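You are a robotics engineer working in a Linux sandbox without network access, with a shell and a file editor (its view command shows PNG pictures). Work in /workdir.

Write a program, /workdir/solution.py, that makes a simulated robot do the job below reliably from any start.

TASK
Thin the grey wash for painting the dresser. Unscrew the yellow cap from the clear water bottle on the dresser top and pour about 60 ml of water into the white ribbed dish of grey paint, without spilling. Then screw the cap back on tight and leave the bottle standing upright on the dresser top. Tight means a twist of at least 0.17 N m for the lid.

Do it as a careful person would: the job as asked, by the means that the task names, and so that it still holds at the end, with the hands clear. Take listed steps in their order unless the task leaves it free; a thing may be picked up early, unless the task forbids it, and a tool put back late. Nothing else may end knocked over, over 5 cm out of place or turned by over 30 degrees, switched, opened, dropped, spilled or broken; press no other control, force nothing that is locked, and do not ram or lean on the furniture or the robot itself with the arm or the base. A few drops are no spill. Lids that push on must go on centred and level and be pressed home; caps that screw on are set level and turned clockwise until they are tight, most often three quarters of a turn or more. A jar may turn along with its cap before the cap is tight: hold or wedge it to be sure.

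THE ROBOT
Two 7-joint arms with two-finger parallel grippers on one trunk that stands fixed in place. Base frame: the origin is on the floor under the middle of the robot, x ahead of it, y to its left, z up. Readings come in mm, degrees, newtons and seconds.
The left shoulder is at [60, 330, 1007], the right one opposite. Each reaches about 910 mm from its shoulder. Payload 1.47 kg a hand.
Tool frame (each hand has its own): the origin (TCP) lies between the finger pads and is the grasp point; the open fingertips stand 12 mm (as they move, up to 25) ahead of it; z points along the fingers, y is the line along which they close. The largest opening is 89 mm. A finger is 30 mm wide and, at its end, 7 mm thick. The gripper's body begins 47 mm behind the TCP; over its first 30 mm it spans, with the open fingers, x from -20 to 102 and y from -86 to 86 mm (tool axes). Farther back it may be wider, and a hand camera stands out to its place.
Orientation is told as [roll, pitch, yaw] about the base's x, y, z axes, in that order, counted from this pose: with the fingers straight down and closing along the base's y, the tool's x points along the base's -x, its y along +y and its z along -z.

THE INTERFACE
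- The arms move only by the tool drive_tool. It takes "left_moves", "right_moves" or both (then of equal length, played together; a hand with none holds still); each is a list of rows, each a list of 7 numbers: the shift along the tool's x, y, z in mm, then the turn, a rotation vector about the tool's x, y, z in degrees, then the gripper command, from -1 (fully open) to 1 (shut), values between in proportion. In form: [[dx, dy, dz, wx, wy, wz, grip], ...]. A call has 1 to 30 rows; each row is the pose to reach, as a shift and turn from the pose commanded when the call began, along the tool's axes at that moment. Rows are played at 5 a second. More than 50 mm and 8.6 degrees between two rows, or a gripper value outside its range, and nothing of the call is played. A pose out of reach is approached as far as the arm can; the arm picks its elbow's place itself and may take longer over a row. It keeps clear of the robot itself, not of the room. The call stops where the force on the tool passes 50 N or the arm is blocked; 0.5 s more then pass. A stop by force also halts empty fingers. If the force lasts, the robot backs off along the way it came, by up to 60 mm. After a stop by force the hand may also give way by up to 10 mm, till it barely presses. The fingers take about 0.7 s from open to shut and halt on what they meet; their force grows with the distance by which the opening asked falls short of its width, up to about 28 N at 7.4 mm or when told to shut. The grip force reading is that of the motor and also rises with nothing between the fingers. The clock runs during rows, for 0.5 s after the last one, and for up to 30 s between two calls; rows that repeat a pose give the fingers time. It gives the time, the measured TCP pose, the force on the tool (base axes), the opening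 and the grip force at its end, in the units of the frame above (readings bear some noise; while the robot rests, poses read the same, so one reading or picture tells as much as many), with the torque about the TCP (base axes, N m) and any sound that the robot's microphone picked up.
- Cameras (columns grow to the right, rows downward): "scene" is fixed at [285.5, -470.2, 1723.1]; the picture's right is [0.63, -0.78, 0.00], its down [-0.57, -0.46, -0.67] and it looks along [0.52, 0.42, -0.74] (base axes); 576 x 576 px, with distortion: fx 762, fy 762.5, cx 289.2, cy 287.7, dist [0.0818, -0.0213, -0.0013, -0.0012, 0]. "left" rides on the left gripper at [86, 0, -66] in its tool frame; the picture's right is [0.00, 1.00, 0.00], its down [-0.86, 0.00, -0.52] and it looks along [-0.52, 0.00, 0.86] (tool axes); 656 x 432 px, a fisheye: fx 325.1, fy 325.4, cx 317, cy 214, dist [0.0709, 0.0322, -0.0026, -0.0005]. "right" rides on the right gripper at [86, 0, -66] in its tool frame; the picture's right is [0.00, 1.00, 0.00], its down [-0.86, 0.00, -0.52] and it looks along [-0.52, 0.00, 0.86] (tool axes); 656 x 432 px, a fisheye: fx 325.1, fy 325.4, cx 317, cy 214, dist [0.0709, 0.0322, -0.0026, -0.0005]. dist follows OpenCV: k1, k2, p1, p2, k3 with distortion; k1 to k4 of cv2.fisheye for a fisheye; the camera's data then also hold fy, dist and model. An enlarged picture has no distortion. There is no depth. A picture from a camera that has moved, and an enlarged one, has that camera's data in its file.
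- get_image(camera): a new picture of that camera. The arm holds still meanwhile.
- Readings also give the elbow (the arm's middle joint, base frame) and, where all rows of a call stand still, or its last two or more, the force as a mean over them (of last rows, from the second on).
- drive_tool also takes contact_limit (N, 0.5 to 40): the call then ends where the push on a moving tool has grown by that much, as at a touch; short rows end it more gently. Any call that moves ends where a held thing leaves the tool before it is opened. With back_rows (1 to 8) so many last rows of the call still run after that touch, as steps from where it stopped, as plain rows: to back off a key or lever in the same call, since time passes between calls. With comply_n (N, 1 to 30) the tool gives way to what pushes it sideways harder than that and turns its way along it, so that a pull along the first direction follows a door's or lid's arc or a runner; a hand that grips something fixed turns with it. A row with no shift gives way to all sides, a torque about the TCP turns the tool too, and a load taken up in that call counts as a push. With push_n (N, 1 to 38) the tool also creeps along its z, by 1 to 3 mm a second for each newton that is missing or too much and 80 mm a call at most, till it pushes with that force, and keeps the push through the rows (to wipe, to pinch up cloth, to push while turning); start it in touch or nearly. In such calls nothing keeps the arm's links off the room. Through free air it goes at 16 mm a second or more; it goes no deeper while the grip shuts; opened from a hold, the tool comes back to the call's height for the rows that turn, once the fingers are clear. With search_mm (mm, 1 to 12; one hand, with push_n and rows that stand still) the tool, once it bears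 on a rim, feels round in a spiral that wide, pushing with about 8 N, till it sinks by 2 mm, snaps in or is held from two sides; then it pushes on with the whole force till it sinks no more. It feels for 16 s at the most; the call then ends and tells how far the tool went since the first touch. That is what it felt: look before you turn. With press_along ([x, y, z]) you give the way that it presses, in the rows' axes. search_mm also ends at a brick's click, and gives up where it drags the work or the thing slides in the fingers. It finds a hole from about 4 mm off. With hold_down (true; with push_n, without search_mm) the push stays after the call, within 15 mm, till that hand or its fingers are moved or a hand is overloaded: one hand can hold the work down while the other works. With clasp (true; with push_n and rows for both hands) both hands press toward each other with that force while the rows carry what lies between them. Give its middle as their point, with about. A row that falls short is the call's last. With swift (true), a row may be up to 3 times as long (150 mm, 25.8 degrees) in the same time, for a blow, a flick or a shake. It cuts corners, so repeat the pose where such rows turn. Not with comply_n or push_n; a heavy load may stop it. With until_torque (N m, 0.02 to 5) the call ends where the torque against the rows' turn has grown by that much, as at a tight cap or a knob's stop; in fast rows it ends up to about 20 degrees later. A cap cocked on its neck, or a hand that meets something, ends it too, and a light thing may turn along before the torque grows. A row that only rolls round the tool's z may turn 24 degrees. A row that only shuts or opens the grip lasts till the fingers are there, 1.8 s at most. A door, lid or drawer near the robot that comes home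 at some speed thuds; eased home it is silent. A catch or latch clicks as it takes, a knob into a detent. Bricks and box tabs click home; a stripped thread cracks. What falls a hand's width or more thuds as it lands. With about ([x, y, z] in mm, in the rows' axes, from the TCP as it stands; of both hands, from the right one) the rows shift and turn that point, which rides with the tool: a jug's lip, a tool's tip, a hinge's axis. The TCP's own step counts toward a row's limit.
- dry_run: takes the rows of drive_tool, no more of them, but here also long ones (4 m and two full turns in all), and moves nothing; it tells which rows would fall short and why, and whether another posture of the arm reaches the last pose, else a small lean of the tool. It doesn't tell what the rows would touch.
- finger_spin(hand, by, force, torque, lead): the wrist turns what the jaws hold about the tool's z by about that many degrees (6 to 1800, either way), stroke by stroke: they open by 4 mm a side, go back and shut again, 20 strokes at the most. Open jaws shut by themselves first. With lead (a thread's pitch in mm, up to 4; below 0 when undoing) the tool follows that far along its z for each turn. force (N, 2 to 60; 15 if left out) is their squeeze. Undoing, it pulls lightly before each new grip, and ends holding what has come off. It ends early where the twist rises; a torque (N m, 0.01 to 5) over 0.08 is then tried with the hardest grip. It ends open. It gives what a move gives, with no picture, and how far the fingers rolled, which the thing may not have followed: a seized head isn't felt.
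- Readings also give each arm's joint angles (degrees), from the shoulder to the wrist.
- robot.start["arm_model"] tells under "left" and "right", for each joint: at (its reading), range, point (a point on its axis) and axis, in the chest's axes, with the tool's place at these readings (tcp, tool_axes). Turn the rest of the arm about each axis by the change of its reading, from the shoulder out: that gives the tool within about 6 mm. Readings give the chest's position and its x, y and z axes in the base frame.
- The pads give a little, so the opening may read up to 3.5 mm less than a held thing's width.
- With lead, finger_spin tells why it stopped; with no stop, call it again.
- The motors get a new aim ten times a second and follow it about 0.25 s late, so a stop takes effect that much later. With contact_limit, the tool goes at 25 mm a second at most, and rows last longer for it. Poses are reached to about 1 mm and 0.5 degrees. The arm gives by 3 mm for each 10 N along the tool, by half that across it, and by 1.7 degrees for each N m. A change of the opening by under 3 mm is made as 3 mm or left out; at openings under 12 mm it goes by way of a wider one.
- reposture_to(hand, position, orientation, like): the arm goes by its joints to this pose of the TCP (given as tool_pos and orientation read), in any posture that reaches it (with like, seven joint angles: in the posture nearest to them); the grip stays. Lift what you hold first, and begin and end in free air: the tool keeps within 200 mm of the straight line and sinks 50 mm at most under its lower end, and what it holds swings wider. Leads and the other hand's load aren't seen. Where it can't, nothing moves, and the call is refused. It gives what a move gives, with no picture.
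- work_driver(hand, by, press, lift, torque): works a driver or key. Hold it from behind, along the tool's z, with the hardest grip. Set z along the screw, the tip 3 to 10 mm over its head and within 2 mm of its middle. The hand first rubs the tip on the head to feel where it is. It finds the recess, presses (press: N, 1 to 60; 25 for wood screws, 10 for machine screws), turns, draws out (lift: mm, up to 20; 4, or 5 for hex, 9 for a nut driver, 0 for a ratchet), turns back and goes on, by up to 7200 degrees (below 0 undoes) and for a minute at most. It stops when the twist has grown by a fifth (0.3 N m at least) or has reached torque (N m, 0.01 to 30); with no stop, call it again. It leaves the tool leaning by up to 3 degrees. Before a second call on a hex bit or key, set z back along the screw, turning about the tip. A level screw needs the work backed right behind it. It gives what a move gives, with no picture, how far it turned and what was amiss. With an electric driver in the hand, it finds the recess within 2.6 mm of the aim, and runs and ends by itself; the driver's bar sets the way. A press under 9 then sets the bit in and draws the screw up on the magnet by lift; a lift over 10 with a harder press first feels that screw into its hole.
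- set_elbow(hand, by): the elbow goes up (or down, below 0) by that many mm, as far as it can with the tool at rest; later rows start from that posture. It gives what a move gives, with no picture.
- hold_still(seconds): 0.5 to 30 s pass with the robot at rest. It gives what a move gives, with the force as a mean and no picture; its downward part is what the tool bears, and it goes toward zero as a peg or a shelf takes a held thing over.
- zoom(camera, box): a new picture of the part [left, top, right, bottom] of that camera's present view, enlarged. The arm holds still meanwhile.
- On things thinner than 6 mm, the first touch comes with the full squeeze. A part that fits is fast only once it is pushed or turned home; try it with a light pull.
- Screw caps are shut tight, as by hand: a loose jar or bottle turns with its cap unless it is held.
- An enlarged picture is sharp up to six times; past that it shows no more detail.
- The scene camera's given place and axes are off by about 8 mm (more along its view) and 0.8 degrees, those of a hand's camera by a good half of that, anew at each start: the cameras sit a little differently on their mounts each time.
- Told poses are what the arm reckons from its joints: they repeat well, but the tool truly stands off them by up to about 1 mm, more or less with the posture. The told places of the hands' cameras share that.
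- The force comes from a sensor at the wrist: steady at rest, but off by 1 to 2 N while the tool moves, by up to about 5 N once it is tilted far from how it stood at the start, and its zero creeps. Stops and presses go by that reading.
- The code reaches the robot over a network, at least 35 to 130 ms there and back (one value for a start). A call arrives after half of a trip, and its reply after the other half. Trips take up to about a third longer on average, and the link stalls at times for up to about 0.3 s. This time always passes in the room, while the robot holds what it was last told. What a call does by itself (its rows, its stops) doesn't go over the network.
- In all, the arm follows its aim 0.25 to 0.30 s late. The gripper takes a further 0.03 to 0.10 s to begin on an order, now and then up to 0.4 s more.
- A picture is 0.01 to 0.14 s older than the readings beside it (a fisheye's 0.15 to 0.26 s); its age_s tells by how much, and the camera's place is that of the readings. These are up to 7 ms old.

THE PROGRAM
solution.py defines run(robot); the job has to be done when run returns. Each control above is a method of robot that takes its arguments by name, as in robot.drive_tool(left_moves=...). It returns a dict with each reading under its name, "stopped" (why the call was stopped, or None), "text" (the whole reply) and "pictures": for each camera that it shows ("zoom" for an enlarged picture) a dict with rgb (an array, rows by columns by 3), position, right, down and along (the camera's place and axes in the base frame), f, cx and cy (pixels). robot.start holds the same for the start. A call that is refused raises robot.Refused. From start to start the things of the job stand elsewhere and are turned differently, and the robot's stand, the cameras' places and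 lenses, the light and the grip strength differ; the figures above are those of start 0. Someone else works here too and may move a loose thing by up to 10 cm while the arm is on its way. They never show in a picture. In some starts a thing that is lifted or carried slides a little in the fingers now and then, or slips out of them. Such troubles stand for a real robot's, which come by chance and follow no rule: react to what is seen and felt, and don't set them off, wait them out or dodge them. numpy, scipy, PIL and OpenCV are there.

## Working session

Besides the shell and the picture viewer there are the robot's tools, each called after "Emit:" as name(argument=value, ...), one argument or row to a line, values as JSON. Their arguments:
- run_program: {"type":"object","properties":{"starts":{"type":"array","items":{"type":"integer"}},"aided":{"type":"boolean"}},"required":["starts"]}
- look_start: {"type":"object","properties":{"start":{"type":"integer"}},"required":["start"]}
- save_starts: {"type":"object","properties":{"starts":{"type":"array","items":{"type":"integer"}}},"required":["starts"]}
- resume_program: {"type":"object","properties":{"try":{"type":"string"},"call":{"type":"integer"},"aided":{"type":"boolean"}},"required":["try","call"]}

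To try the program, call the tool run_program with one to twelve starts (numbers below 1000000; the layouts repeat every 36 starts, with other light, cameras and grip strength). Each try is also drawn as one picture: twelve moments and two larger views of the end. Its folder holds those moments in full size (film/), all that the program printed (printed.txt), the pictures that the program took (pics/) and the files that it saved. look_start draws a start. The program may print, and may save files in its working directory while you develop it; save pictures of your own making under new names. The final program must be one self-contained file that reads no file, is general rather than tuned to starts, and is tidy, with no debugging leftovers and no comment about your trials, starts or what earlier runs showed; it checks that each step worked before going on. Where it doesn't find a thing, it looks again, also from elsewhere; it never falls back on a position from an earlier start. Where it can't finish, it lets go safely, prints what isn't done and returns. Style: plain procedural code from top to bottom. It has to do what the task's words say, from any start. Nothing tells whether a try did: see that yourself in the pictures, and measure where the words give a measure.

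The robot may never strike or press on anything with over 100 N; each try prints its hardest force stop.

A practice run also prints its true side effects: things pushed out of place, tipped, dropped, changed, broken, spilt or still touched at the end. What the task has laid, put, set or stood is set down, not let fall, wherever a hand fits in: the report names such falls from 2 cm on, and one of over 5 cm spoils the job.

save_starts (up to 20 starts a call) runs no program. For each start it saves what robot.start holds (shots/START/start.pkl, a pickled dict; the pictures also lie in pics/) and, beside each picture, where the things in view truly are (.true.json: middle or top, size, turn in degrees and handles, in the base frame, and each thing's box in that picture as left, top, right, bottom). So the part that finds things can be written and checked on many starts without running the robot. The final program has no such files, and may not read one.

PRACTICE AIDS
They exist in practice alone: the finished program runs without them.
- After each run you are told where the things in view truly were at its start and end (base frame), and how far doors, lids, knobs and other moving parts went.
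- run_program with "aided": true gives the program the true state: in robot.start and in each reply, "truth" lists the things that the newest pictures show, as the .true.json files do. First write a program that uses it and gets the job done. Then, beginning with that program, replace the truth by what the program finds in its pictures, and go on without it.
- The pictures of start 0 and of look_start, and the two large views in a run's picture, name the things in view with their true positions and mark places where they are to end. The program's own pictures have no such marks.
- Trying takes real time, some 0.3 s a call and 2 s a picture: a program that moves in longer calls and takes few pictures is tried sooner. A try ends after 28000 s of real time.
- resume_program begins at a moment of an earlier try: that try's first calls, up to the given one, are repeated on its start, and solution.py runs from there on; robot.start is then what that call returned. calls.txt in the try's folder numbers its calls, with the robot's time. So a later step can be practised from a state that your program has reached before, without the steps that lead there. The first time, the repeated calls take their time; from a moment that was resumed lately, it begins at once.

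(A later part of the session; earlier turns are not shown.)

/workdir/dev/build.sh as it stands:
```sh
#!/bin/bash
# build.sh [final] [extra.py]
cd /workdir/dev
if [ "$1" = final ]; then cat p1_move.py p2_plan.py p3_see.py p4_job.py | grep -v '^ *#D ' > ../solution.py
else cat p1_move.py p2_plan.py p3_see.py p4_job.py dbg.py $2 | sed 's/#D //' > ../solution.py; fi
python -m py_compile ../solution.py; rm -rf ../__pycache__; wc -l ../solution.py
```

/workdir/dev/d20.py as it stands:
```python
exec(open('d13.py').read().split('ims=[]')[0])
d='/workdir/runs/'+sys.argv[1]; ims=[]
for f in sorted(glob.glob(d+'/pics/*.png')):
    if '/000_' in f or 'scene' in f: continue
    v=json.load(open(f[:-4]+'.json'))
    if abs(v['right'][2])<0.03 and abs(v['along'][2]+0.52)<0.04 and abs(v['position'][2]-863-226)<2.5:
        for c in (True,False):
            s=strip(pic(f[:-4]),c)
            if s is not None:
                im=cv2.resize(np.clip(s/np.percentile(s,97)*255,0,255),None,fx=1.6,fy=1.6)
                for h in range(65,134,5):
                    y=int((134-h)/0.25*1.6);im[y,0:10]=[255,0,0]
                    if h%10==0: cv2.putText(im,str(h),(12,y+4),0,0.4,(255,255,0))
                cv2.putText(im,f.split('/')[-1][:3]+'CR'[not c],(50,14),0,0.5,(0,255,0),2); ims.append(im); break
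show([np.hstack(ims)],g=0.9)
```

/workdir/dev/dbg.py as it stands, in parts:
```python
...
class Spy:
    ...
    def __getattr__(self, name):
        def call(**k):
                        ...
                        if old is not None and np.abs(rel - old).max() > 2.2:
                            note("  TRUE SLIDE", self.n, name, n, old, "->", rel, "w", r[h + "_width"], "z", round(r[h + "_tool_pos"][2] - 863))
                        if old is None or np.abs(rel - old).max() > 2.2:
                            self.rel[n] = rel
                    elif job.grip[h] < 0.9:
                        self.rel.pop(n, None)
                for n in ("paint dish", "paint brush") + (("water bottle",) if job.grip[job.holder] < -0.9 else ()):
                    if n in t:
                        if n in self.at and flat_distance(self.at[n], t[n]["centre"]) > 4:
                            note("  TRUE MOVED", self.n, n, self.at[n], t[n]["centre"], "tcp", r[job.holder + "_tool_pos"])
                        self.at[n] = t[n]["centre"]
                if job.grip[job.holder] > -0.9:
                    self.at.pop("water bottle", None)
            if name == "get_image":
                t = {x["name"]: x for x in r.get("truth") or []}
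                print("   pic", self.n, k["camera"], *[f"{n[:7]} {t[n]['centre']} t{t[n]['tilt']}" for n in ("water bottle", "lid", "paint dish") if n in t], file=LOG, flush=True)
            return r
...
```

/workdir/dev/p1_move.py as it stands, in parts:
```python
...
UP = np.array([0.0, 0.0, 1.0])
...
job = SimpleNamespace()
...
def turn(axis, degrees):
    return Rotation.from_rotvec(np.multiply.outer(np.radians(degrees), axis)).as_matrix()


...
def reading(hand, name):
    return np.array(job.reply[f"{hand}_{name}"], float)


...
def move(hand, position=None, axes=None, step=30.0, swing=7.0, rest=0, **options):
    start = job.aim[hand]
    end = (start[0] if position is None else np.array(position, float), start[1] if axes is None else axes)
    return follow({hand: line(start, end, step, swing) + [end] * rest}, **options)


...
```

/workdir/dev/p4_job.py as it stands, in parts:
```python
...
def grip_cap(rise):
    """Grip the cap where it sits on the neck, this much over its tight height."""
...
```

Emit:
run_program(
  starts=[168,169,170,171,172,173,174,175,176,177,178,179],
  aided=false,
)

```text
start 168: the program ran to its end; ended at 329 s after 245 calls; force stops 0; side effects: none; picture: runs/051_start168/film.png
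truly, at the start (base frame, mm): water bottle middle [505.0, 359.0, 964.0], turned -46.0 degrees; paint dish middle [747.0, -33.0, 888.0], turned -4.0 degrees; lid middle [505.0, 359.0, 1063.0], turned -46.0 degrees; dinner candle middle [743.0, 616.0, 1089.0], turned -90.0 degrees; dinner candle middle [790.0, 484.0, 1089.0], turned -90.0 degrees
truly, at the end (base frame, mm): water bottle middle [591.0, 82.0, 964.0], turned -51.0 degrees; paint dish middle [747.0, -33.0, 888.0], turned -4.0 degrees; lid middle [591.0, 82.0, 1063.0], turned -46.0 degrees; paint brush middle [610.0, -130.0, 871.0], turned -90.0 degrees
truly, parts that move: long drawer slides from 0 (shut) to 300 (open) mm: 0 at the start, 0 to 0 on the way, 0 at the end; left small drawer slides from 0 (shut) to 300 (open) mm: 0 at the start, 0 to 0 on the way, 0 at the end
Poured about 60 ml.
The cap is on and tight.

start 169: the program ran to its end; ended at 365 s after 259 calls; force stops 0; side effects: none; picture: runs/051_start169/film.png
truly, at the start (base frame, mm): water bottle middle [554.0, 47.0, 964.0], turned 86.0 degrees; paint dish middle [886.0, -238.0, 888.0], turned -9.0 degrees; lid middle [554.0, 47.0, 1063.0], turned 86.0 degrees
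truly, at the end (base frame, mm): water bottle middle [553.0, 49.0, 964.0], turned 81.0 degrees; paint dish middle [886.0, -238.0, 888.0], turned -9.0 degrees; lid middle [553.0, 49.0, 1063.0], turned 86.0 degrees
truly, parts that move: long drawer slides from 0 (shut) to 300 (open) mm: 0 at the start, 0 to 0 on the way, 0 at the end; keepsake box lid turns from 0 (shut) to 100 (open) degrees: -0 at the start, -0 to -0 on the way, -0 at the end
Poured about 63 ml.
The cap is on and tight.

start 170: the program ran to its end; ended at 322 s after 229 calls; force stops 0; side effects: none; picture: runs/051_start170/film.png
truly, at the start (base frame, mm): water bottle middle [595.0, 247.0, 964.0], turned 144.0 degrees; paint dish middle [828.0, -14.0, 888.0], turned 60.0 degrees; lid middle [595.0, 247.0, 1063.0], turned 144.0 degrees
truly, at the end (base frame, mm): water bottle middle [595.0, 247.0, 964.0], turned 145.0 degrees; paint dish middle [828.0, -14.0, 888.0], turned 60.0 degrees; lid middle [595.0, 247.0, 1063.0], turned 151.0 degrees; paint brush middle [610.0, -138.0, 871.0], turned -90.0 degrees
truly, parts that move: long drawer slides from 0 (shut) to 300 (open) mm: 0 at the start, 0 to 0 on the way, 0 at the end; keepsake box lid turns from 0 (shut) to 100 (open) degrees: -0 at the start, -0 to -0 on the way, -0 at the end
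Poured about 60 ml.
The cap is on and tight.

start 171: the program ran to its end; ended at 409 s after 272 calls; force stops 0; side effects: none; picture: runs/051_start171/film.png
truly, at the start (base frame, mm): water bottle middle [667.0, 269.0, 964.0], turned 103.0 degrees; paint dish middle [867.0, -92.0, 888.0], turned 137.0 degrees
truly, at the end (base frame, mm): water bottle middle [620.0, 166.0, 964.0], turned 110.0 degrees; paint dish middle [867.0, -92.0, 888.0], turned 137.0 degrees; lid middle [620.0, 166.0, 1063.0], turned 115.0 degrees
truly, parts that move: long drawer slides from 0 (shut) to 300 (open) mm: 0 at the start, 0 to 0 on the way, 0 at the end; keepsake box lid turns from 0 (shut) to 100 (open) degrees: -0 at the start, -0 to -0 on the way, -0 at the end
Poured about 62 ml.
The cap is on and tight.

start 172: the program ran to its end; ended at 333 s after 241 calls; force stops 0; side effects: none; picture: runs/051_start172/film.png
truly, at the start (base frame, mm): water bottle middle [633.0, 247.0, 964.0], turned -144.0 degrees; paint dish middle [778.0, 52.0, 888.0], turned 65.0 degrees; lid middle [633.0, 247.0, 1063.0], turned -144.0 degrees; paint brush middle [610.0, -194.0, 871.0], turned -90.0 degrees
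truly, at the end (base frame, mm): water bottle middle [633.0, 249.0, 964.0], turned -144.0 degrees; paint dish middle [778.0, 52.0, 888.0], turned 65.0 degrees; lid middle [633.0, 249.0, 1063.0], turned -138.0 degrees; paint brush middle [610.0, -194.0, 871.0], turned -90.0 degrees
truly, parts that move: long drawer slides from 0 (shut) to 300 (open) mm: 0 at the start, 0 to 0 on the way, 0 at the end; left small drawer slides from 0 (shut) to 300 (open) mm: 0 at the start, 0 to 0 on the way, 0 at the end; lamp knob turns from 0 (shut) to 90 (open) degrees: 0 at the start, 0 to 0 on the way, 0 at the end
Poured about 59 ml.
The cap is on and tight.

start 173: the program ran to its end; ended at 325 s after 249 calls; force stops 0; side effects: none; picture: runs/051_start173/film.png
truly, at the start (base frame, mm): water bottle middle [565.0, 132.0, 964.0], turned 106.0 degrees; paint dish middle [724.0, -51.0, 888.0], turned -45.0 degrees; lid middle [565.0, 132.0, 1063.0], turned 106.0 degrees; paint brush middle [510.0, -300.0, 871.0], turned -90.0 degrees
truly, at the end (base frame, mm): water bottle middle [566.0, 133.0, 964.0], turned 107.0 degrees; paint dish middle [724.0, -51.0, 888.0], turned -45.0 degrees; lid middle [566.0, 133.0, 1063.0], turned 114.0 degrees; paint brush middle [510.0, -300.0, 871.0], turned -90.0 degrees
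truly, parts that move: long drawer slides from 0 (shut) to 300 (open) mm: 0 at the start, 0 to 0 on the way, 0 at the end; keepsake box lid turns from 0 (shut) to 100 (open) degrees: -0 at the start, -0 to -0 on the way, -0 at the end
Poured about 62 ml.
The cap is on and tight.

start 174: the program ran to its end; ended at 318 s after 241 calls; force stops 0; side effects: none; picture: runs/051_start174/film.png
truly, at the start (base frame, mm): water bottle middle [552.0, 166.0, 964.0], turned -160.0 degrees; paint dish middle [840.0, -208.0, 888.0], turned -110.0 degrees; lid middle [552.0, 166.0, 1063.0], turned -160.0 degrees
truly, at the end (base frame, mm): water bottle middle [594.0, 86.0, 964.0], turned -155.0 degrees; paint dish middle [840.0, -208.0, 888.0], turned -110.0 degrees; lid middle [594.0, 86.0, 1063.0], turned -150.0 degrees
truly, parts that move: long drawer slides from 0 (shut) to 300 (open) mm: 0 at the start, 0 to 0 on the way, 0 at the end; keepsake box lid turns from 0 (shut) to 100 (open) degrees: -0 at the start, -0 to -0 on the way, -0 at the end
Poured about 62 ml.
The cap is on and tight.

start 175: the program ran to its end; ended at 402 s after 281 calls; force stops 0; side effects: none; picture: runs/051_start175/film.png
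truly, at the start (base frame, mm): water bottle middle [546.0, 252.0, 964.0], turned -123.0 degrees; paint dish middle [563.0, 108.0, 888.0], turned 95.0 degrees; lid middle [546.0, 252.0, 1063.0], turned -123.0 degrees
truly, at the end (base frame, mm): water bottle middle [485.0, -1.0, 964.0], turned -155.0 degrees; paint dish middle [563.0, 108.0, 888.0], turned 95.0 degrees; lid middle [485.0, -1.0, 1063.0], turned -148.0 degrees; paint brush middle [560.0, -189.0, 871.0], turned -90.0 degrees
truly, parts that move: left small drawer slides from 0 (shut) to 300 (open) mm: 0 at the start, 0 to 0 on the way, 0 at the end; long drawer slides from 0 (shut) to 300 (open) mm: 0 at the start, 0 to 0 on the way, 0 at the end
Poured about 59 ml.
The cap is on and tight.

start 176: the program ran to its end; ended at 340 s after 243 calls; force stops 0; side effects: none; picture: runs/051_start176/film.png
truly, at the start (base frame, mm): water bottle middle [555.0, 334.0, 964.0], turned 4.0 degrees; paint dish middle [550.0, 196.0, 888.0], turned 5.0 degrees; lid middle [555.0, 334.0, 1063.0], turned 4.0 degrees
truly, at the end (base frame, mm): water bottle middle [509.0, 59.0, 964.0], turned -18.0 degrees; paint dish middle [550.0, 196.0, 888.0], turned 5.0 degrees; lid middle [509.0, 59.0, 1063.0], turned -11.0 degrees; paint brush middle [610.0, -115.0, 871.0], turned -90.0 degrees
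truly, parts that move: left small drawer slides from 0 (shut) to 300 (open) mm: 0 at the start, 0 to 0 on the way, 0 at the end; long drawer slides from 0 (shut) to 300 (open) mm: 0 at the start, 0 to 0 on the way, 0 at the end
Poured about 59 ml.
The cap is on and tight.

start 177: the program ran to its end; ended at 395 s after 285 calls; force stops 0; side effects: none; picture: runs/051_start177/film.png
truly, at the start (base frame, mm): water bottle middle [659.0, -173.0, 964.0], turned 147.0 degrees; paint dish middle [788.0, -275.0, 888.0], turned -24.0 degrees; lid middle [659.0, -173.0, 1063.0], turned 147.0 degrees
truly, at the end (base frame, mm): water bottle middle [584.0, 61.0, 964.0], turned 174.0 degrees; paint dish middle [788.0, -275.0, 888.0], turned -24.0 degrees; lid middle [584.0, 61.0, 1063.0], turned 168.0 degrees
truly, parts that move: keepsake box lid turns from 0 (shut) to 100 (open) degrees: -0 at the start, -0 to -0 on the way, -0 at the end; long drawer slides from 0 (shut) to 300 (open) mm: 0 at the start, 0 to 0 on the way, 0 at the end
Poured about 63 ml.
The cap is on and tight.

start 178: the program ran to its end; ended at 345 s after 265 calls; force stops 0; side effects: none; picture: runs/051_start178/film.png
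truly, at the start (base frame, mm): water bottle middle [598.0, 130.0, 964.0], turned -51.0 degrees; paint dish middle [761.0, 22.0, 888.0], turned 44.0 degrees; lid middle [598.0, 130.0, 1063.0], turned -51.0 degrees; paint brush middle [560.0, -130.0, 871.0], turned -90.0 degrees
truly, at the end (base frame, mm): water bottle middle [599.0, 131.0, 964.0], turned -41.0 degrees; paint dish middle [761.0, 22.0, 888.0], turned 44.0 degrees; lid middle [599.0, 131.0, 1063.0], turned -41.0 degrees; paint brush middle [560.0, -130.0, 871.0], turned -90.0 degrees
truly, parts that move: long drawer slides from 0 (shut) to 300 (open) mm: 0 at the start, 0 to 0 on the way, 0 at the end; keepsake box lid turns from 0 (shut) to 100 (open) degrees: -0 at the start, -0 to -0 on the way, -0 at the end
Poured about 60 ml.
The cap is on and tight.

start 179: the program ran to its end; ended at 395 s after 293 calls; force stops 0; side effects: none; picture: runs/051_start179/film.png
truly, at the start (base frame, mm): water bottle middle [817.0, -118.0, 964.0], turned -9.0 degrees; paint dish middle [512.0, -83.0, 888.0], turned -95.0 degrees
truly, at the end (base frame, mm): water bottle middle [581.0, -244.0, 964.0], turned -55.0 degrees; paint dish middle [512.0, -83.0, 888.0], turned -95.0 degrees; lid middle [581.0, -244.0, 1063.0], turned -50.0 degrees
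truly, parts that move: long drawer slides from 0 (shut) to 300 (open) mm: 0 at the start, 0 to 0 on the way, 0 at the end; keepsake box lid turns from 0 (shut) to 100 (open) degrees: -0 at the start, -0 to -0 on the way, -0 at the end
Poured about 60 ml.
The cap is on and tight.
```

```bash
cd /workdir/dev; python d13.py 051; cmp final_v7.py ../solution.py
```

```text
(no output)
```

View /workdir/pics/v.png

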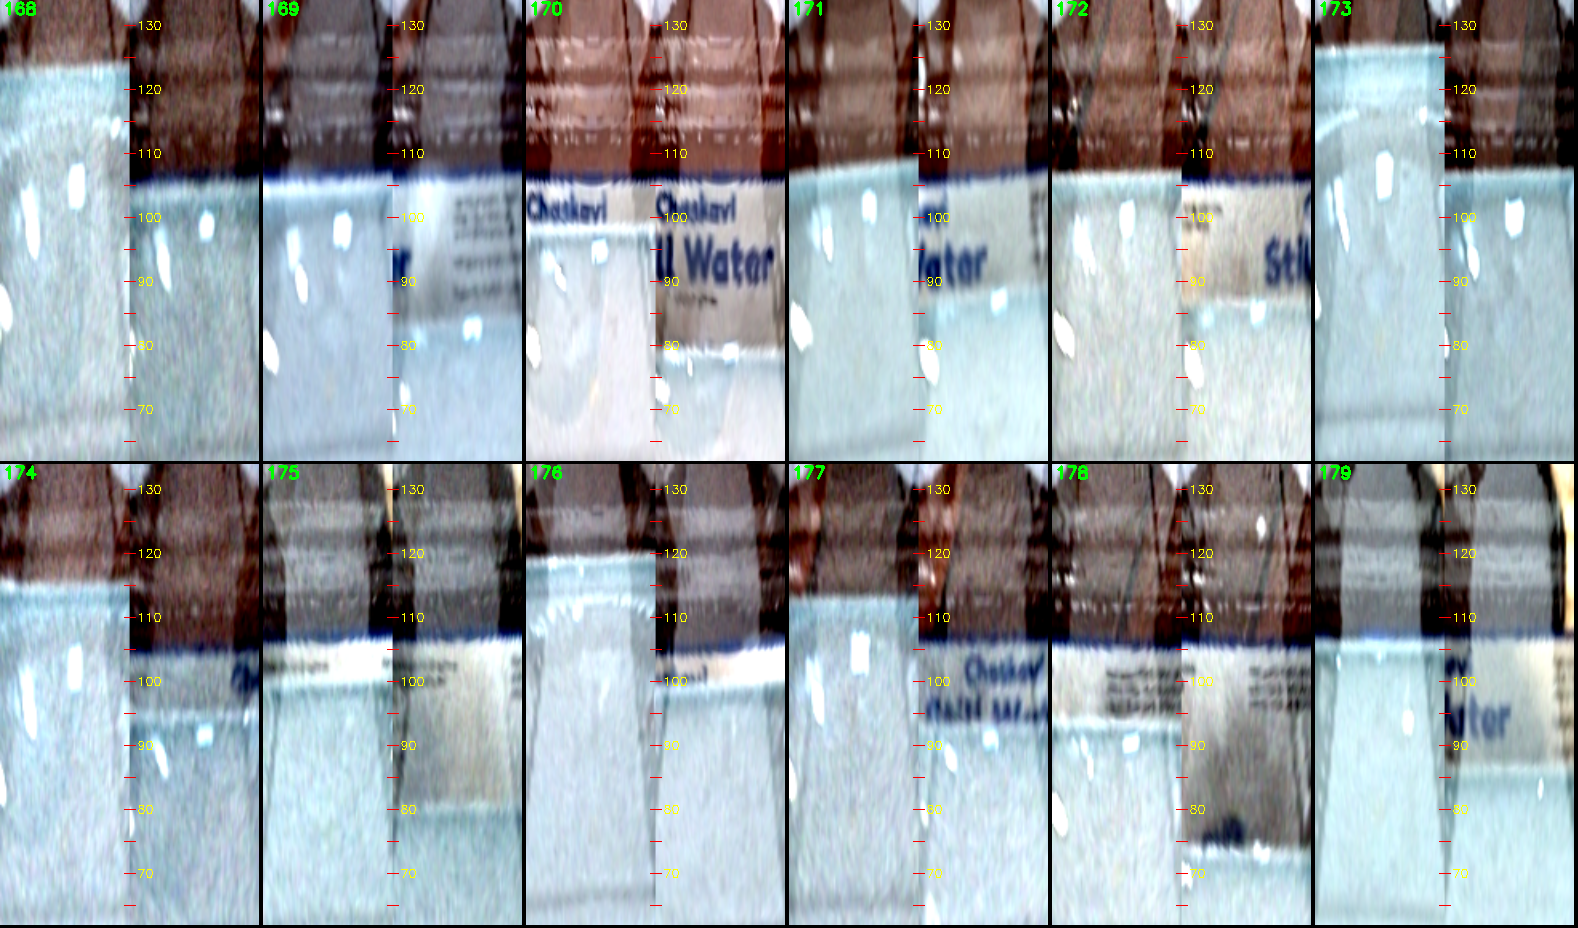

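Emit:
run_program(
  starts=[156,157,158,159,160,161,162,163,164,165,166,167],
  aided=false,
)

```text
start 156: the program ran to its end; ended at 322 s after 237 calls; force stops 0; side effects: none; picture: runs/052_start156/film.png
truly, at the start (base frame, mm): water bottle middle [734.0, -7.0, 964.0], turned -135.0 degrees; paint dish middle [534.0, 150.0, 888.0], turned 135.0 degrees; lid middle [734.0, -7.0, 1063.0], turned -135.0 degrees; paint brush middle [610.0, -248.0, 871.0], turned -90.0 degrees
truly, at the end (base frame, mm): water bottle middle [536.0, -23.0, 964.0], turned -135.0 degrees; paint dish middle [534.0, 150.0, 888.0], turned 135.0 degrees; lid middle [536.0, -23.0, 1063.0], turned -130.0 degrees; paint brush middle [610.0, -248.0, 871.0], turned -90.0 degrees
truly, parts that move: long drawer slides from 0 (shut) to 300 (open) mm: 0 at the start, 0 to 0 on the way, 0 at the end; keepsake box lid turns from 0 (shut) to 100 (open) degrees: -0 at the start, -0 to -0 on the way, -0 at the end
Poured about 60 ml.
The cap is on and tight.

start 157: the program ran to its end; ended at 334 s after 245 calls; force stops 0; side effects: none; picture: runs/052_start157/film.png
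truly, at the start (base frame, mm): water bottle middle [471.0, 223.0, 964.0], turned 89.0 degrees; paint dish middle [650.0, -148.0, 888.0], turned 178.0 degrees; lid middle [471.0, 223.0, 1063.0], turned 89.0 degrees
truly, at the end (base frame, mm): water bottle middle [528.0, -19.0, 964.0], turned 81.0 degrees; paint dish middle [650.0, -148.0, 888.0], turned 178.0 degrees; lid middle [528.0, -19.0, 1063.0], turned 86.0 degrees
truly, parts that move: long drawer slides from 0 (shut) to 300 (open) mm: 0 at the start, 0 to 0 on the way, 0 at the end; keepsake box lid turns from 0 (shut) to 100 (open) degrees: -0 at the start, -0 to -0 on the way, -0 at the end
Poured about 59 ml.
The cap is on and tight.

start 158: the program ran to its end; ended at 322 s after 242 calls; force stops 0; side effects: none; picture: runs/052_start158/film.png
truly, at the start (base frame, mm): water bottle middle [524.0, 146.0, 964.0], turned 69.0 degrees; paint dish middle [744.0, -69.0, 888.0], turned 59.0 degrees; lid middle [524.0, 146.0, 1063.0], turned 69.0 degrees
truly, at the end (base frame, mm): water bottle middle [523.0, 147.0, 964.0], turned 70.0 degrees; paint dish middle [744.0, -69.0, 888.0], turned 59.0 degrees; lid middle [523.0, 147.0, 1063.0], turned 74.0 degrees; paint brush middle [560.0, -317.0, 871.0], turned -90.0 degrees; dinner candle middle [740.0, 434.0, 1089.0], turned -90.0 degrees
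truly, parts that move: long drawer slides from 0 (shut) to 300 (open) mm: 0 at the start, 0 to 0 on the way, 0 at the end
Poured about 60 ml.
The cap is on and tight.

start 159: the program ran to its end; ended at 327 s after 248 calls; force stops 0; side effects: none; picture: runs/052_start159/film.png
truly, at the start (base frame, mm): water bottle middle [631.0, 324.0, 964.0], turned 54.0 degrees; paint dish middle [648.0, 134.0, 888.0], turned 82.0 degrees; lid middle [631.0, 324.0, 1063.0], turned 54.0 degrees
truly, at the end (base frame, mm): water bottle middle [584.0, 243.0, 964.0], turned 55.0 degrees; paint dish middle [648.0, 134.0, 888.0], turned 82.0 degrees; lid middle [584.0, 243.0, 1063.0], turned 61.0 degrees; paint brush middle [660.0, -105.0, 871.0], turned -90.0 degrees
truly, parts that move: long drawer slides from 0 (shut) to 300 (open) mm: 0 at the start, 0 to 0 on the way, 0 at the end; left small drawer slides from 0 (shut) to 300 (open) mm: 0 at the start, 0 to 0 on the way, 0 at the end
Poured about 59 ml.
The cap is on and tight.

start 160: the program ran to its end; ended at 340 s after 247 calls; force stops 0; side effects: none; picture: runs/052_start160/film.png
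truly, at the start (base frame, mm): water bottle middle [578.0, 403.0, 964.0], turned -37.0 degrees; paint dish middle [666.0, 166.0, 888.0], turned 148.0 degrees; lid middle [578.0, 403.0, 1063.0], turned -37.0 degrees; paint brush middle [610.0, -116.0, 871.0], turned -90.0 degrees
truly, at the end (base frame, mm): water bottle middle [537.0, 15.0, 964.0], turned -55.0 degrees; paint dish middle [666.0, 166.0, 888.0], turned 148.0 degrees; lid middle [537.0, 15.0, 1063.0], turned -54.0 degrees; paint brush middle [610.0, -116.0, 871.0], turned -90.0 degrees
truly, parts that move: lamp knob turns from 0 (shut) to 90 (open) degrees: 0 at the start, 0 to 0 on the way, 0 at the end; left small drawer slides from 0 (shut) to 300 (open) mm: 0 at the start, 0 to 0 on the way, 0 at the end; long drawer slides from 0 (shut) to 300 (open) mm: 0 at the start, 0 to 0 on the way, 0 at the end; keepsake box lid turns from 0 (shut) to 100 (open) degrees: -0 at the start, -0 to -0 on the way, -0 at the end
Poured about 59 ml.
The cap is on and tight.

start 161: the program ran to its end; ended at 317 s after 241 calls; force stops 0; side effects: none; picture: runs/052_start161/film.png
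truly, at the start (base frame, mm): water bottle middle [614.0, 362.0, 964.0], turned -72.0 degrees; paint dish middle [736.0, 31.0, 888.0], turned -149.0 degrees; lid middle [614.0, 362.0, 1063.0], turned -72.0 degrees
truly, at the end (base frame, mm): water bottle middle [616.0, 125.0, 964.0], turned -74.0 degrees; paint dish middle [736.0, 31.0, 888.0], turned -149.0 degrees; lid middle [616.0, 125.0, 1063.0], turned -69.0 degrees; paint brush middle [610.0, -221.0, 871.0], turned -90.0 degrees
truly, parts that move: long drawer slides from 0 (shut) to 300 (open) mm: 0 at the start, 0 to 0 on the way, 0 at the end; left small drawer slides from 0 (shut) to 300 (open) mm: 0 at the start, 0 to 0 on the way, 0 at the end; keepsake box lid turns from 0 (shut) to 100 (open) degrees: -0 at the start, -0 to -0 on the way, -0 at the end
Poured about 59 ml.
The cap is on and tight.

start 162: the program ran to its end; ended at 436 s after 302 calls; force stops 0; side effects: none; picture: runs/052_start162/film.png
truly, at the start (base frame, mm): water bottle middle [744.0, 348.0, 964.0], turned 89.0 degrees; paint dish middle [767.0, -74.0, 888.0], turned -148.0 degrees
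truly, at the end (base frame, mm): water bottle middle [603.0, -109.0, 964.0], turned 65.0 degrees; paint dish middle [767.0, -74.0, 888.0], turned -148.0 degrees; lid middle [603.0, -109.0, 1063.0], turned 74.0 degrees
truly, parts that move: lamp knob turns from 0 (shut) to 90 (open) degrees: 0 at the start, 0 to 0 on the way, 0 at the end; left small drawer slides from 0 (shut) to 300 (open) mm: 0 at the start, 0 to 0 on the way, 0 at the end; long drawer slides from 0 (shut) to 300 (open) mm: 0 at the start, 0 to 0 on the way, 0 at the end; keepsake box lid turns from 0 (shut) to 100 (open) degrees: -0 at the start, -0 to -0 on the way, -0 at the end
The bottle has slid in the fingers.
Poured about 63 ml.
The cap is on and tight.

start 163: the program ran to its end; ended at 347 s after 264 calls; force stops 0; side effects: none; picture: runs/052_start163/film.png
truly, at the start (base frame, mm): water bottle middle [740.0, 102.0, 964.0], turned 12.0 degrees; paint dish middle [699.0, -54.0, 888.0], turned -107.0 degrees; lid middle [740.0, 102.0, 1063.0], turned 12.0 degrees
truly, at the end (base frame, mm): water bottle middle [586.0, 43.0, 964.0], turned 14.0 degrees; paint dish middle [699.0, -54.0, 888.0], turned -107.0 degrees; lid middle [586.0, 43.0, 1063.0], turned 30.0 degrees; paint brush middle [585.0, -300.0, 871.0], turned -90.0 degrees
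truly, parts that move: long drawer slides from 0 (shut) to 300 (open) mm: 0 at the start, 0 to 0 on the way, 0 at the end
Poured about 59 ml.
The cap is on and tight.

start 164: the program ran to its end; ended at 428 s after 323 calls; force stops 0; side effects: none; picture: runs/052_start164/film.png
truly, at the start (base frame, mm): water bottle middle [687.0, 123.0, 964.0], turned 173.0 degrees; paint dish middle [585.0, -72.0, 888.0], turned -126.0 degrees; lid middle [687.0, 123.0, 1063.0], turned 173.0 degrees
truly, at the end (base frame, mm): water bottle middle [494.0, 3.0, 964.0], turned 145.0 degrees; paint dish middle [585.0, -72.0, 888.0], turned -126.0 degrees; lid middle [494.0, 3.0, 1063.0], turned 152.0 degrees; paint brush middle [560.0, -337.0, 871.0], turned -90.0 degrees
truly, parts that move: long drawer slides from 0 (shut) to 300 (open) mm: 0 at the start, 0 to 0 on the way, 0 at the end; keepsake box lid turns from 0 (shut) to 100 (open) degrees: -0 at the start, -0 to -0 on the way, -0 at the end
The bottle has slid in the fingers.
Poured about 59 ml.
The cap is on and tight.

start 165: the program ran to its end; ended at 423 s after 286 calls; force stops 0; side effects: none; picture: runs/052_start165/film.png
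truly, at the start (base frame, mm): water bottle middle [696.0, 238.0, 964.0], turned 54.0 degrees; paint dish middle [772.0, -237.0, 888.0], turned -104.0 degrees; lid middle [696.0, 238.0, 1063.0], turned 54.0 degrees
truly, at the end (base frame, mm): water bottle middle [595.0, 64.0, 964.0], turned 45.0 degrees; paint dish middle [772.0, -237.0, 888.0], turned -104.0 degrees; lid middle [595.0, 64.0, 1063.0], turned 59.0 degrees
truly, parts that move: long drawer slides from 0 (shut) to 300 (open) mm: 0 at the start, 0 to 0 on the way, 0 at the end; keepsake box lid turns from 0 (shut) to 100 (open) degrees: -0 at the start, -0 to -0 on the way, -0 at the end
Poured about 59 ml.
The cap is on and tight.

start 166: the program ran to its end; ended at 407 s after 295 calls; force stops 0; side effects: none; picture: runs/052_start166/film.png
truly, at the start (base frame, mm): water bottle middle [842.0, 47.0, 964.0], turned 94.0 degrees; paint dish middle [809.0, -186.0, 888.0], turned -133.0 degrees
truly, at the end (base frame, mm): water bottle middle [578.0, 48.0, 964.0], turned 115.0 degrees; paint dish middle [811.0, -186.0, 888.0], turned -133.0 degrees; lid middle [578.0, 48.0, 1063.0], turned 132.0 degrees; paint brush middle [610.0, -310.0, 871.0], turned -90.0 degrees
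truly, parts that move: keepsake box lid turns from 0 (shut) to 100 (open) degrees: -0 at the start, -0 to -0 on the way, -0 at the end; long drawer slides from 0 (shut) to 300 (open) mm: 0 at the start, 0 to 0 on the way, 0 at the end
Poured about 61 ml.
The cap is on and tight.

start 167: the program ran to its end; ended at 332 s after 256 calls; force stops 0; side effects: none; picture: runs/052_start167/film.png
truly, at the start (base frame, mm): water bottle middle [678.0, 35.0, 964.0], turned -88.0 degrees; paint dish middle [785.0, 72.0, 888.0], turned -176.0 degrees; lid middle [678.0, 35.0, 1063.0], turned -88.0 degrees
truly, at the end (base frame, mm): water bottle middle [625.0, 161.0, 964.0], turned -72.0 degrees; paint dish middle [785.0, 72.0, 888.0], turned -176.0 degrees; lid middle [625.0, 161.0, 1063.0], turned -66.0 degrees
truly, parts that move: long drawer slides from 0 (shut) to 300 (open) mm: 0 at the start, 0 to 0 on the way, 0 at the end; keepsake box lid turns from 0 (shut) to 100 (open) degrees: -0 at the start, -0 to -0 on the way, -0 at the end
Poured about 60 ml.
The cap is on and tight.
```

```bash
cd /workdir/dev; python d13.py 052; cat x6.py x7.py; tail -48 ../runs/052_start166/calls.txt | awk '{printf "%s:%s:%s  ", $1,$2,substr($4,1,5)}'
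```

```text
def run(robot):
    restore(robot, "028_start112/bring_to_work")
    print(job.dish, dish_has_moved(), job.dish, job.dish_seen)
    v = picture("scene")
    im = v["rgb"].copy(); im[robot_mask(v)] //= 3
    cv2.imwrite("mask.png", im[:, :, ::-1])
    xs, ys = (np.arange(m - 130, m + 130, 3.0) for m in job.dish)
    print(dish_match(v, xs, ys).max())

def lid():
    t = {x["name"]: x for x in job.robot.get_image(camera=job.capper).get("truth") or []}
    return [(t[n]["centre"], t[n]["tilt"], t[n]["yaw"]) for n in ("lid", "water bottle") if n in t]


def run(robot):
    job.robot, job.reply, job.top = Spy(robot), robot.start, DRESSER_HEIGHT
    job.reply = robot.hold_still(seconds=0.5)
    job.aim = {hand: pose_of(hand) for hand in HANDS}
    job.grip = {hand: SHUT for hand in HANDS}
    job.tilt = 0
    job.mount_error = {hand: np.zeros(3) for hand in HANDS}
    job.shoulder = {hand: np.array([60, SIDE[hand] * 330, 1007.]) for hand in HANDS}
    job.capper = hand = min(HANDS, key=lambda h: job.aim[h][1][2, 2]); job.holder = OTHER[hand]
    print(state(hand), lid())
    for _ in range(6):
        s = spin_cap(300, torque=TIGHT_NM)
        print(state(hand), tail(), lid())
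        if s:
            break
    set_grip(hand, SHUT)
    p, a = job.aim[hand]
    out = []
    for k in range(10):
        move(hand, p, a @ turn(UP, -1.5 * k), rest=1)
        out.append(reading(hand, "wrist_torque")[2])
    print("back-turn torque", np.round(out, 2).tolist(), lid())
248:308.0:hold_  249:308.8:drive  250:309.9:hold_  251:312.7:drive  252:313.8:drive  253:331.0:drive  254:332.6:drive  255:334.6:drive  256:335.4:drive  257:336.8:drive  258:338.8:drive  259:340.1:drive  260:340.8:drive  261:342.2:drive  262:345.4:drive  263:348.7:drive  264:349.8:hold_  265:349.9:get_i  266:353.1:drive  267:356.3:drive  268:357.4:hold_  269:357.4:get_i  270:358.3:drive  271:359.4:hold_  272:360.2:drive  273:361.2:hold_  274:362.0:drive  275:364.1:drive  276:365.3:drive  277:383.0:finge  278:384.2:drive  279:385.4:drive  280:386.8:drive  281:389.1:drive  282:390.3:drive  283:391.2:drive  284:392.6:drive  285:393.4:drive  286:396.4:drive  287:397.6:drive  288:398.8:drive  289:400.4:drive  290:401.4:hold_  291:401.5:get_i  292:402.7:drive  293:403.7:drive  294:405.3:drive  295:406.9:drive  
```

View /workdir/pics/v.png

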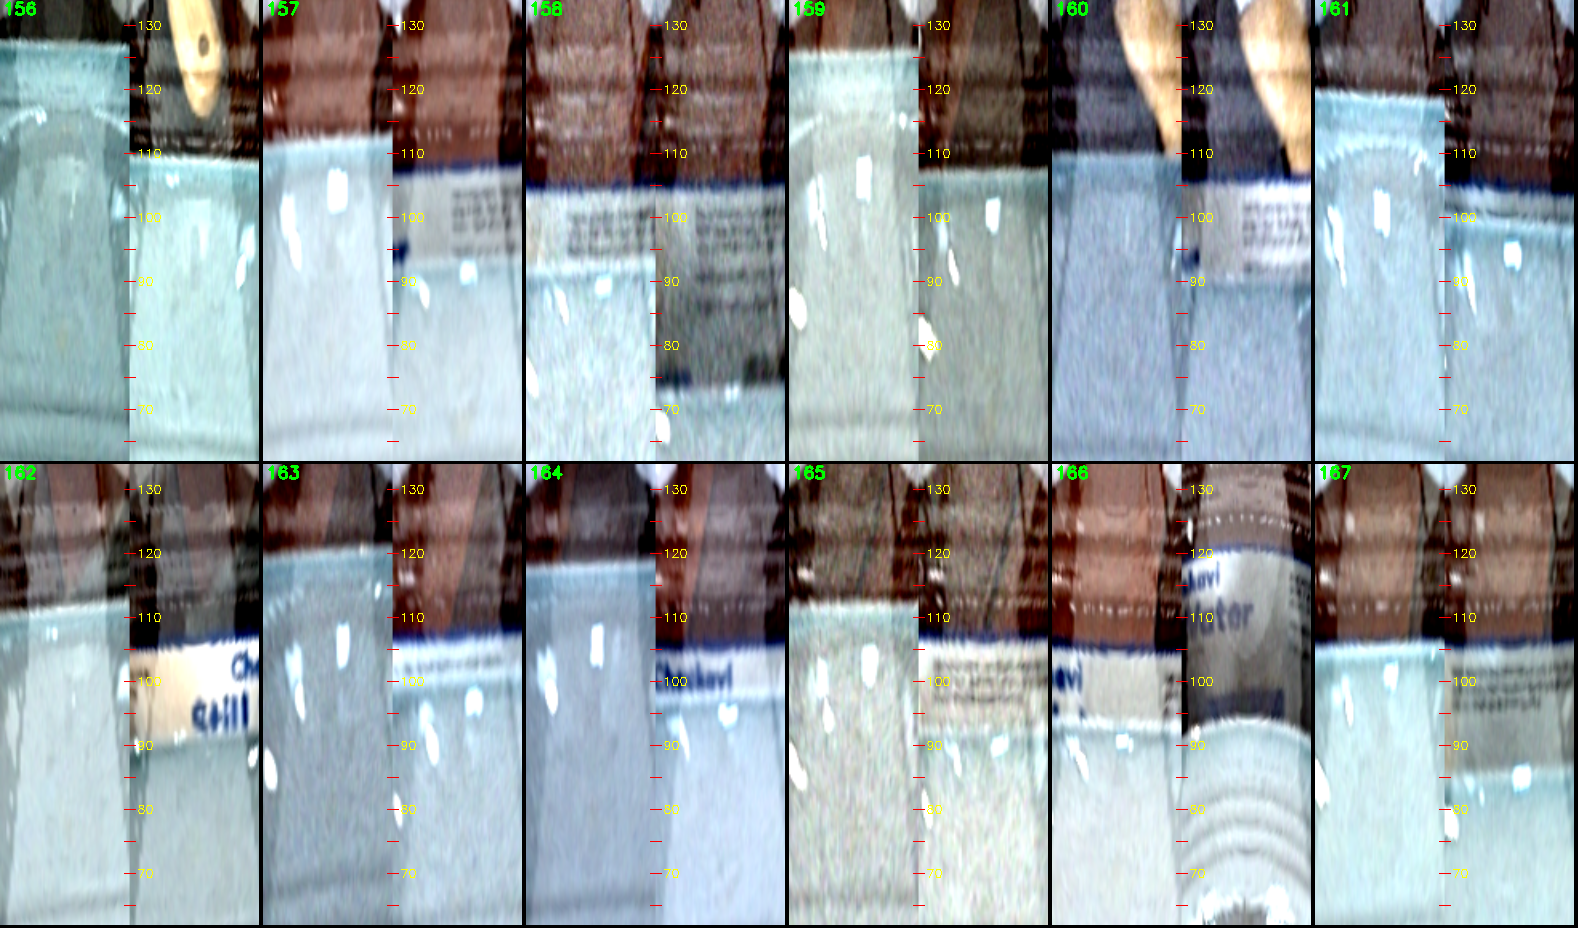

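View /workdir/runs/052_start166/film.png

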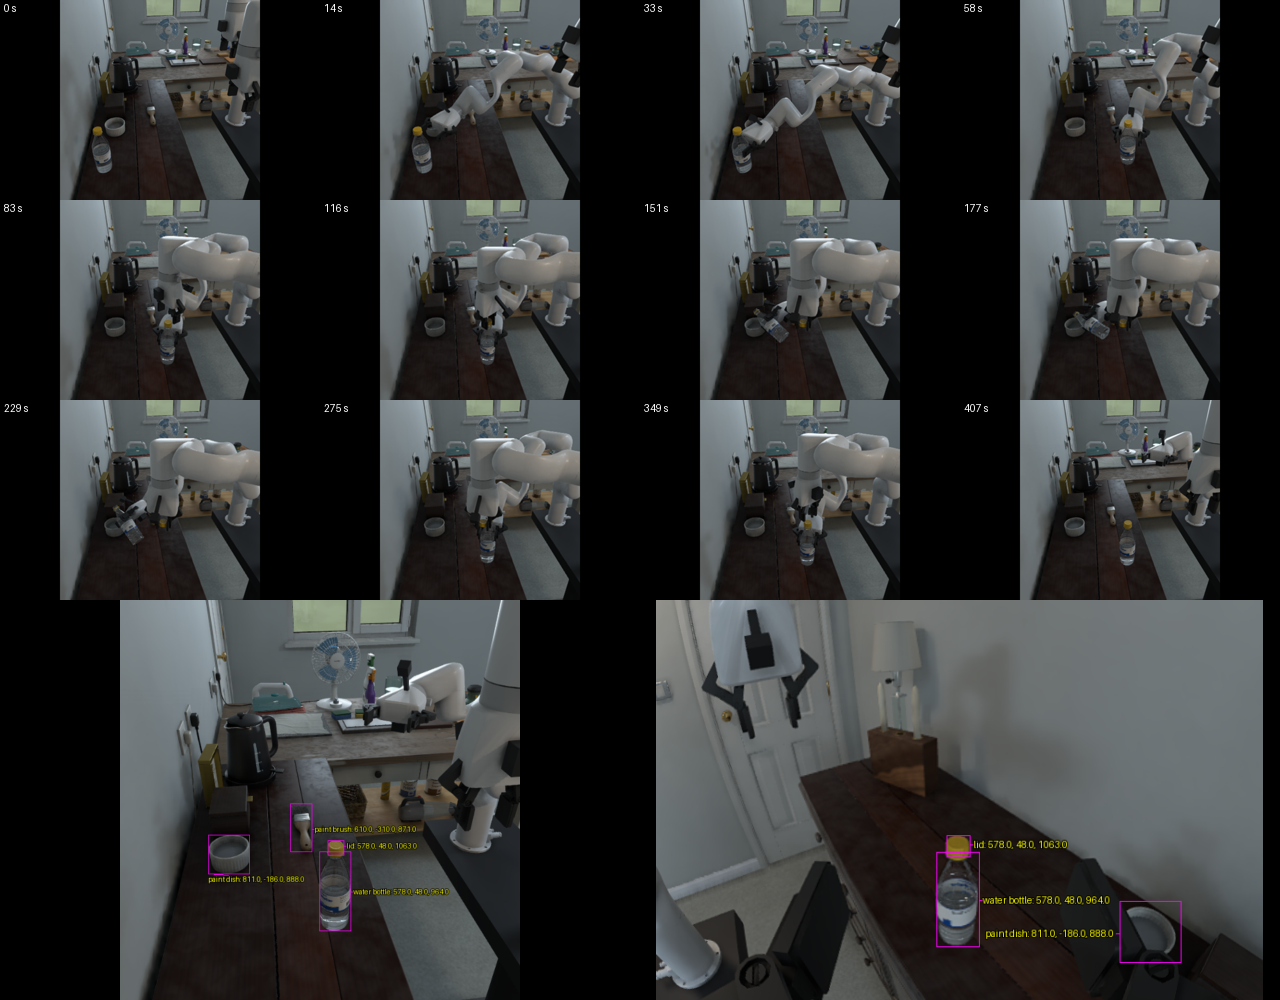

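```bash
cd /workdir/dev; python d20.py 052_start166; sed -i 's/flat_distance(self.at\[n\], t\[n\]\["centre"\]) > 4/flat_distance(self.at[n], t[n]["centre"]) > 0.5/' dbg.py; cat > x10.py <<'EOF'


_recap = recap


def recap():
    _recap()
    hand = job.capper
    t = {x["name"]: x for x in job.robot.get_image(camera=hand).get("truth") or []}
    print("before test", [(t[n]["centre"], t[n]["yaw"]) for n in ("lid", "water bottle", "paint dish") if n in t])
    grip_cap(0)
    p, a = job.aim[hand]
    out = []
    for k in range(10):
        move(hand, p, a @ turn(UP, -1.5 * k), rest=1)
        out.append(reading(hand, "wrist_torque")[2])
    print("back-turn torque", np.round(out, 2).tolist())
EOF
./build.sh dbg x10.py
```

```text
1671 ../solution.py
```

View /workdir/pics/v.png

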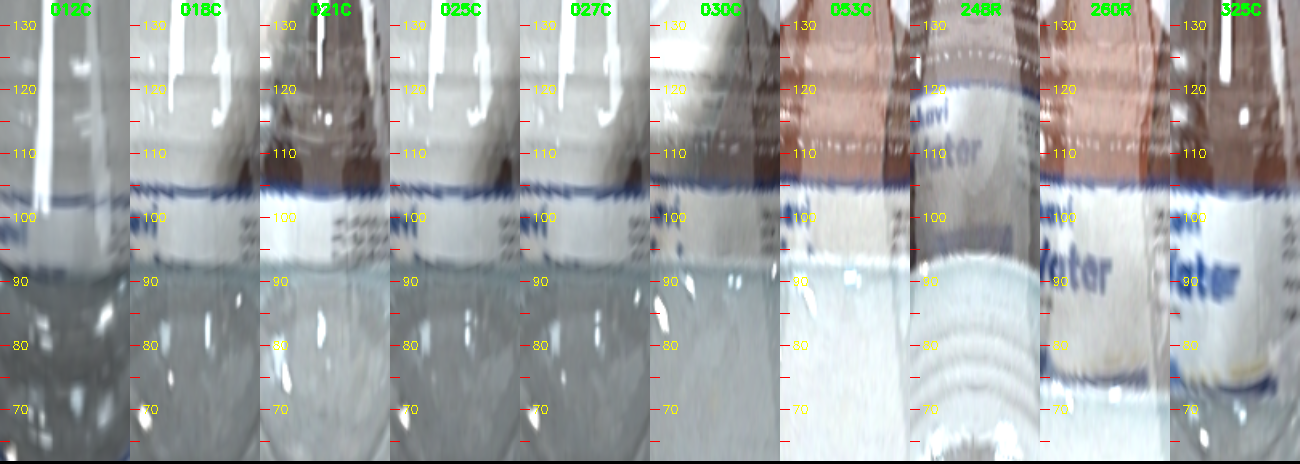

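Emit:
run_program(
  starts=[166,163],
  aided=true,
)

```text
start 166: the program ran to its end; ended at 350 s after 274 calls; force stops 0; side effects: none; picture: runs/053_start166/film.png
truly, at the start (base frame, mm): water bottle middle [842.0, 47.0, 964.0], turned 94.0 degrees; paint dish middle [809.0, -186.0, 888.0], turned -133.0 degrees
truly, at the end (base frame, mm): water bottle middle [563.0, 22.0, 964.0], turned 115.0 degrees; paint dish middle [809.0, -186.0, 888.0], turned -133.0 degrees; lid middle [563.0, 22.0, 1063.0], turned 134.0 degrees; paint brush middle [610.0, -310.0, 871.0], turned -90.0 degrees
truly, parts that move: keepsake box lid turns from 0 (shut) to 100 (open) degrees: -0 at the start, -0 to -0 on the way, -0 at the end; long drawer slides from 0 (shut) to 300 (open) mm: 0 at the start, 0 to 0 on the way, 0 at the end
Poured about 60 ml.
The cap is on and tight.
before test [([563.0, 22.0, 1063.0], 121.0), ([563.0, 22.0, 965.0], 115.0), ([809.0, -186.0, 888.0], -133.0)]
back-turn torque [0.0, -0.29, -0.29, -0.29, -0.3, -0.29, -0.27, -0.25, -0.23, -0.21]

start 163: the program ran to its end; ended at 460 s after 345 calls; force stops 0; side effects: none; picture: runs/053_start163/film.png
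truly, at the start (base frame, mm): water bottle middle [740.0, 102.0, 964.0], turned 12.0 degrees; paint dish middle [699.0, -54.0, 888.0], turned -107.0 degrees; lid middle [740.0, 102.0, 1063.0], turned 12.0 degrees
truly, at the end (base frame, mm): water bottle middle [587.0, 45.0, 964.0], turned 15.0 degrees; paint dish middle [699.0, -54.0, 888.0], turned -107.0 degrees; lid middle [587.0, 45.0, 1063.0], turned 42.0 degrees; paint brush middle [585.0, -300.0, 871.0], turned -90.0 degrees
truly, parts that move: long drawer slides from 0 (shut) to 300 (open) mm: 0 at the start, 0 to 0 on the way, 0 at the end
The bottle has slid in the fingers.
The bottle has slid in the fingers.
Poured about 62 ml.
The cap is on and tight.
before test [([587.0, 45.0, 1063.0], 31.0), ([587.0, 45.0, 965.0], 15.0), ([699.0, -54.0, 888.0], -107.0)]
back-turn torque [0.03, -0.22, -0.28, -0.26, -0.28, -0.28, -0.26, -0.24, -0.23, -0.2]
```

```bash
cd /workdir/dev; cp final_v7.py ../solution.py; for s in 166 163; do echo == $s; grep "TRUE\|plan\|cap slide\|searched\|spun\|cap top\|POURED" ../runs/053_start$s/log.txt | cut -c1-210; done
```

```text
== 166
[1.2] plan right 468.0 [842.9  44.3] [ 820.3 -193.1] namespace(cost=175.10589097045678, grasp=50, pour=45, place=array([563.,  20.]), heading=70)
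[88.8] cap top 231.3
[116.9] spun -900 7.5 p[ 562.7   22.4 1074. ] o[ -0.1  -0.2 -56.1] F[0.2, 0.2, -0.1] T[-0.03, 0.03, 0.0] w31.3 q[ 36  24  -6  67   3  88 154] fingers rolled: -281.0 | strokes: 3 | stopped: it has come off its t
[143.2] POURED 0.0 at 69.0
[191.4] POURED 19.9 at 84.9
[206.3] POURED 47.2 at 86.0
[215.9] POURED 52.1 at 86.18
[225.7] POURED 56.8 at 86.36
[235.4] POURED 59.6 at 86.55
[288.0] cap slide 0.8352458849718047 touch -0.29999999999990923 [-0.1  0.6  0.4]
[305.9] spun 720 0.20000000000004547 p[ 563.5   21.7 1066.7] o[-0.2 -0.7 74.3] F[-0.1, 0.4, 0.0] T[-0.05, 0.0, 0.0] w46.7 q[ 16  26  22  68 -10  88 -69] fingers rolled: 261.0 | strokes: 3 | stopped: the twist a
[313.0] cap top 231.6
== 163
[1.2] plan right 504.0 [741.  102.6] [697.1 -55.7] namespace(cost=np.float64(123.20793550429896), grasp=45, pour=50, place=array([579.,  40.]), heading=60)
[35.0]   TRUE SLIDE 37 drive_tool water bottle [-8.2 -0.1  1.9  0. ] -> [-26.4  -0.6   0.    0. ] w 60.4 z 127
[106.3] cap top 230.9
[134.6] spun -900 7.599999999999909 p[ 581.5   39.9 1074.1] o[  0.   -0.2 -53.3] F[0.3, 0.2, -0.3] T[-0.03, 0.04, 0.0] w30.8 q[ 35  26  -9  64   4  89 154] fingers rolled: -281.0 | strokes: 3 | stopped: it has 
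[141.2]   TRUE SLIDE 100 drive_tool water bottle [-8.3 -0.2  0.6  0. ] -> [-23.2  -0.4  -0.2   0. ] w 59.3 z 125
[164.2]   TRUE SLIDE 122 drive_tool water bottle [-8.2 -0.3  2.5  0. ] -> [-12.3  -0.2   1.7   0. ] w 58.7 z 117
[167.4]   TRUE SLIDE 124 drive_tool water bottle [-12.3  -0.2   1.7   0. ] -> [-14.8  -0.2   0.6   0. ] w 58.7 z 106
[172.4] POURED 0.0 at 69.0
[214.0] POURED 2.8 at 79.7
[235.5] POURED 9.5 at 80.2
[237.5]   TRUE SLIDE 218 drive_tool water bottle [-14.8  -0.2   0.6   0. ] -> [-17.9  -0.1  -0.3  -0.3] w 58.7 z 102
[250.1] POURED 28.2 at 81.3
[258.9]   TRUE SLIDE 227 drive_tool water bottle [-17.9  -0.1  -0.3  -0.3] -> [-20.2  -0.2  -1.6   0.6] w 58.7 z 100
[259.9]   TRUE SLIDE 228 drive_tool water bottle [-20.2  -0.2  -1.6   0.6] -> [-22.9  -0.6  -2.9   0. ] w 58.7 z 109
[264.9] POURED 50.5 at 82.2
[274.2] POURED 51.3 at 82.38
[283.5] POURED 55.3 at 82.56
[292.7] POURED 58.3 at 82.75
[301.9] POURED 61.6 at 82.93
[301.9]   TRUE SLIDE 255 drive_tool water bottle [-22.9  -0.6  -2.9   0. ] -> [-22.9   0.3  -3.2   6. ] w 58.7 z 140
[328.0]   TRUE SLIDE 276 drive_tool lid [-0.7  0.1  3.2  0. ] -> [-0.2  0.6 -0.6  0. ] w 30.8 z 253
[332.9]   TRUE SLIDE 279 drive_tool lid [-0.2  0.6 -0.6  0. ] -> [-0.4 -0.1 -4.1  0. ] w 30.8 z 254
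[350.1] cap slide -8.109104092490156 touch -7.299999999999909 [ 0.2 -0.2  0.1]
[367.3]    searched -7.299999999999909 [-0.5 -0.6] 30.8 the left tool went since the first touch: [-0.3, 0.1, 0.1]
[376.9] cap top 233.7
[418.0] spun 720 1.2000000000000455 p[ 586.7   44.2 1067.7] o[ 0.1 -0.1 78.5] F[0.6, -0.1, -0.3] T[0.01, 0.1, 0.0] w46.0 q[ 15  28  21  64 -10  89 -68] fingers rolled: 267.0 | strokes: 3 | stopped: the twist at
[425.5] cap top 230.7
```

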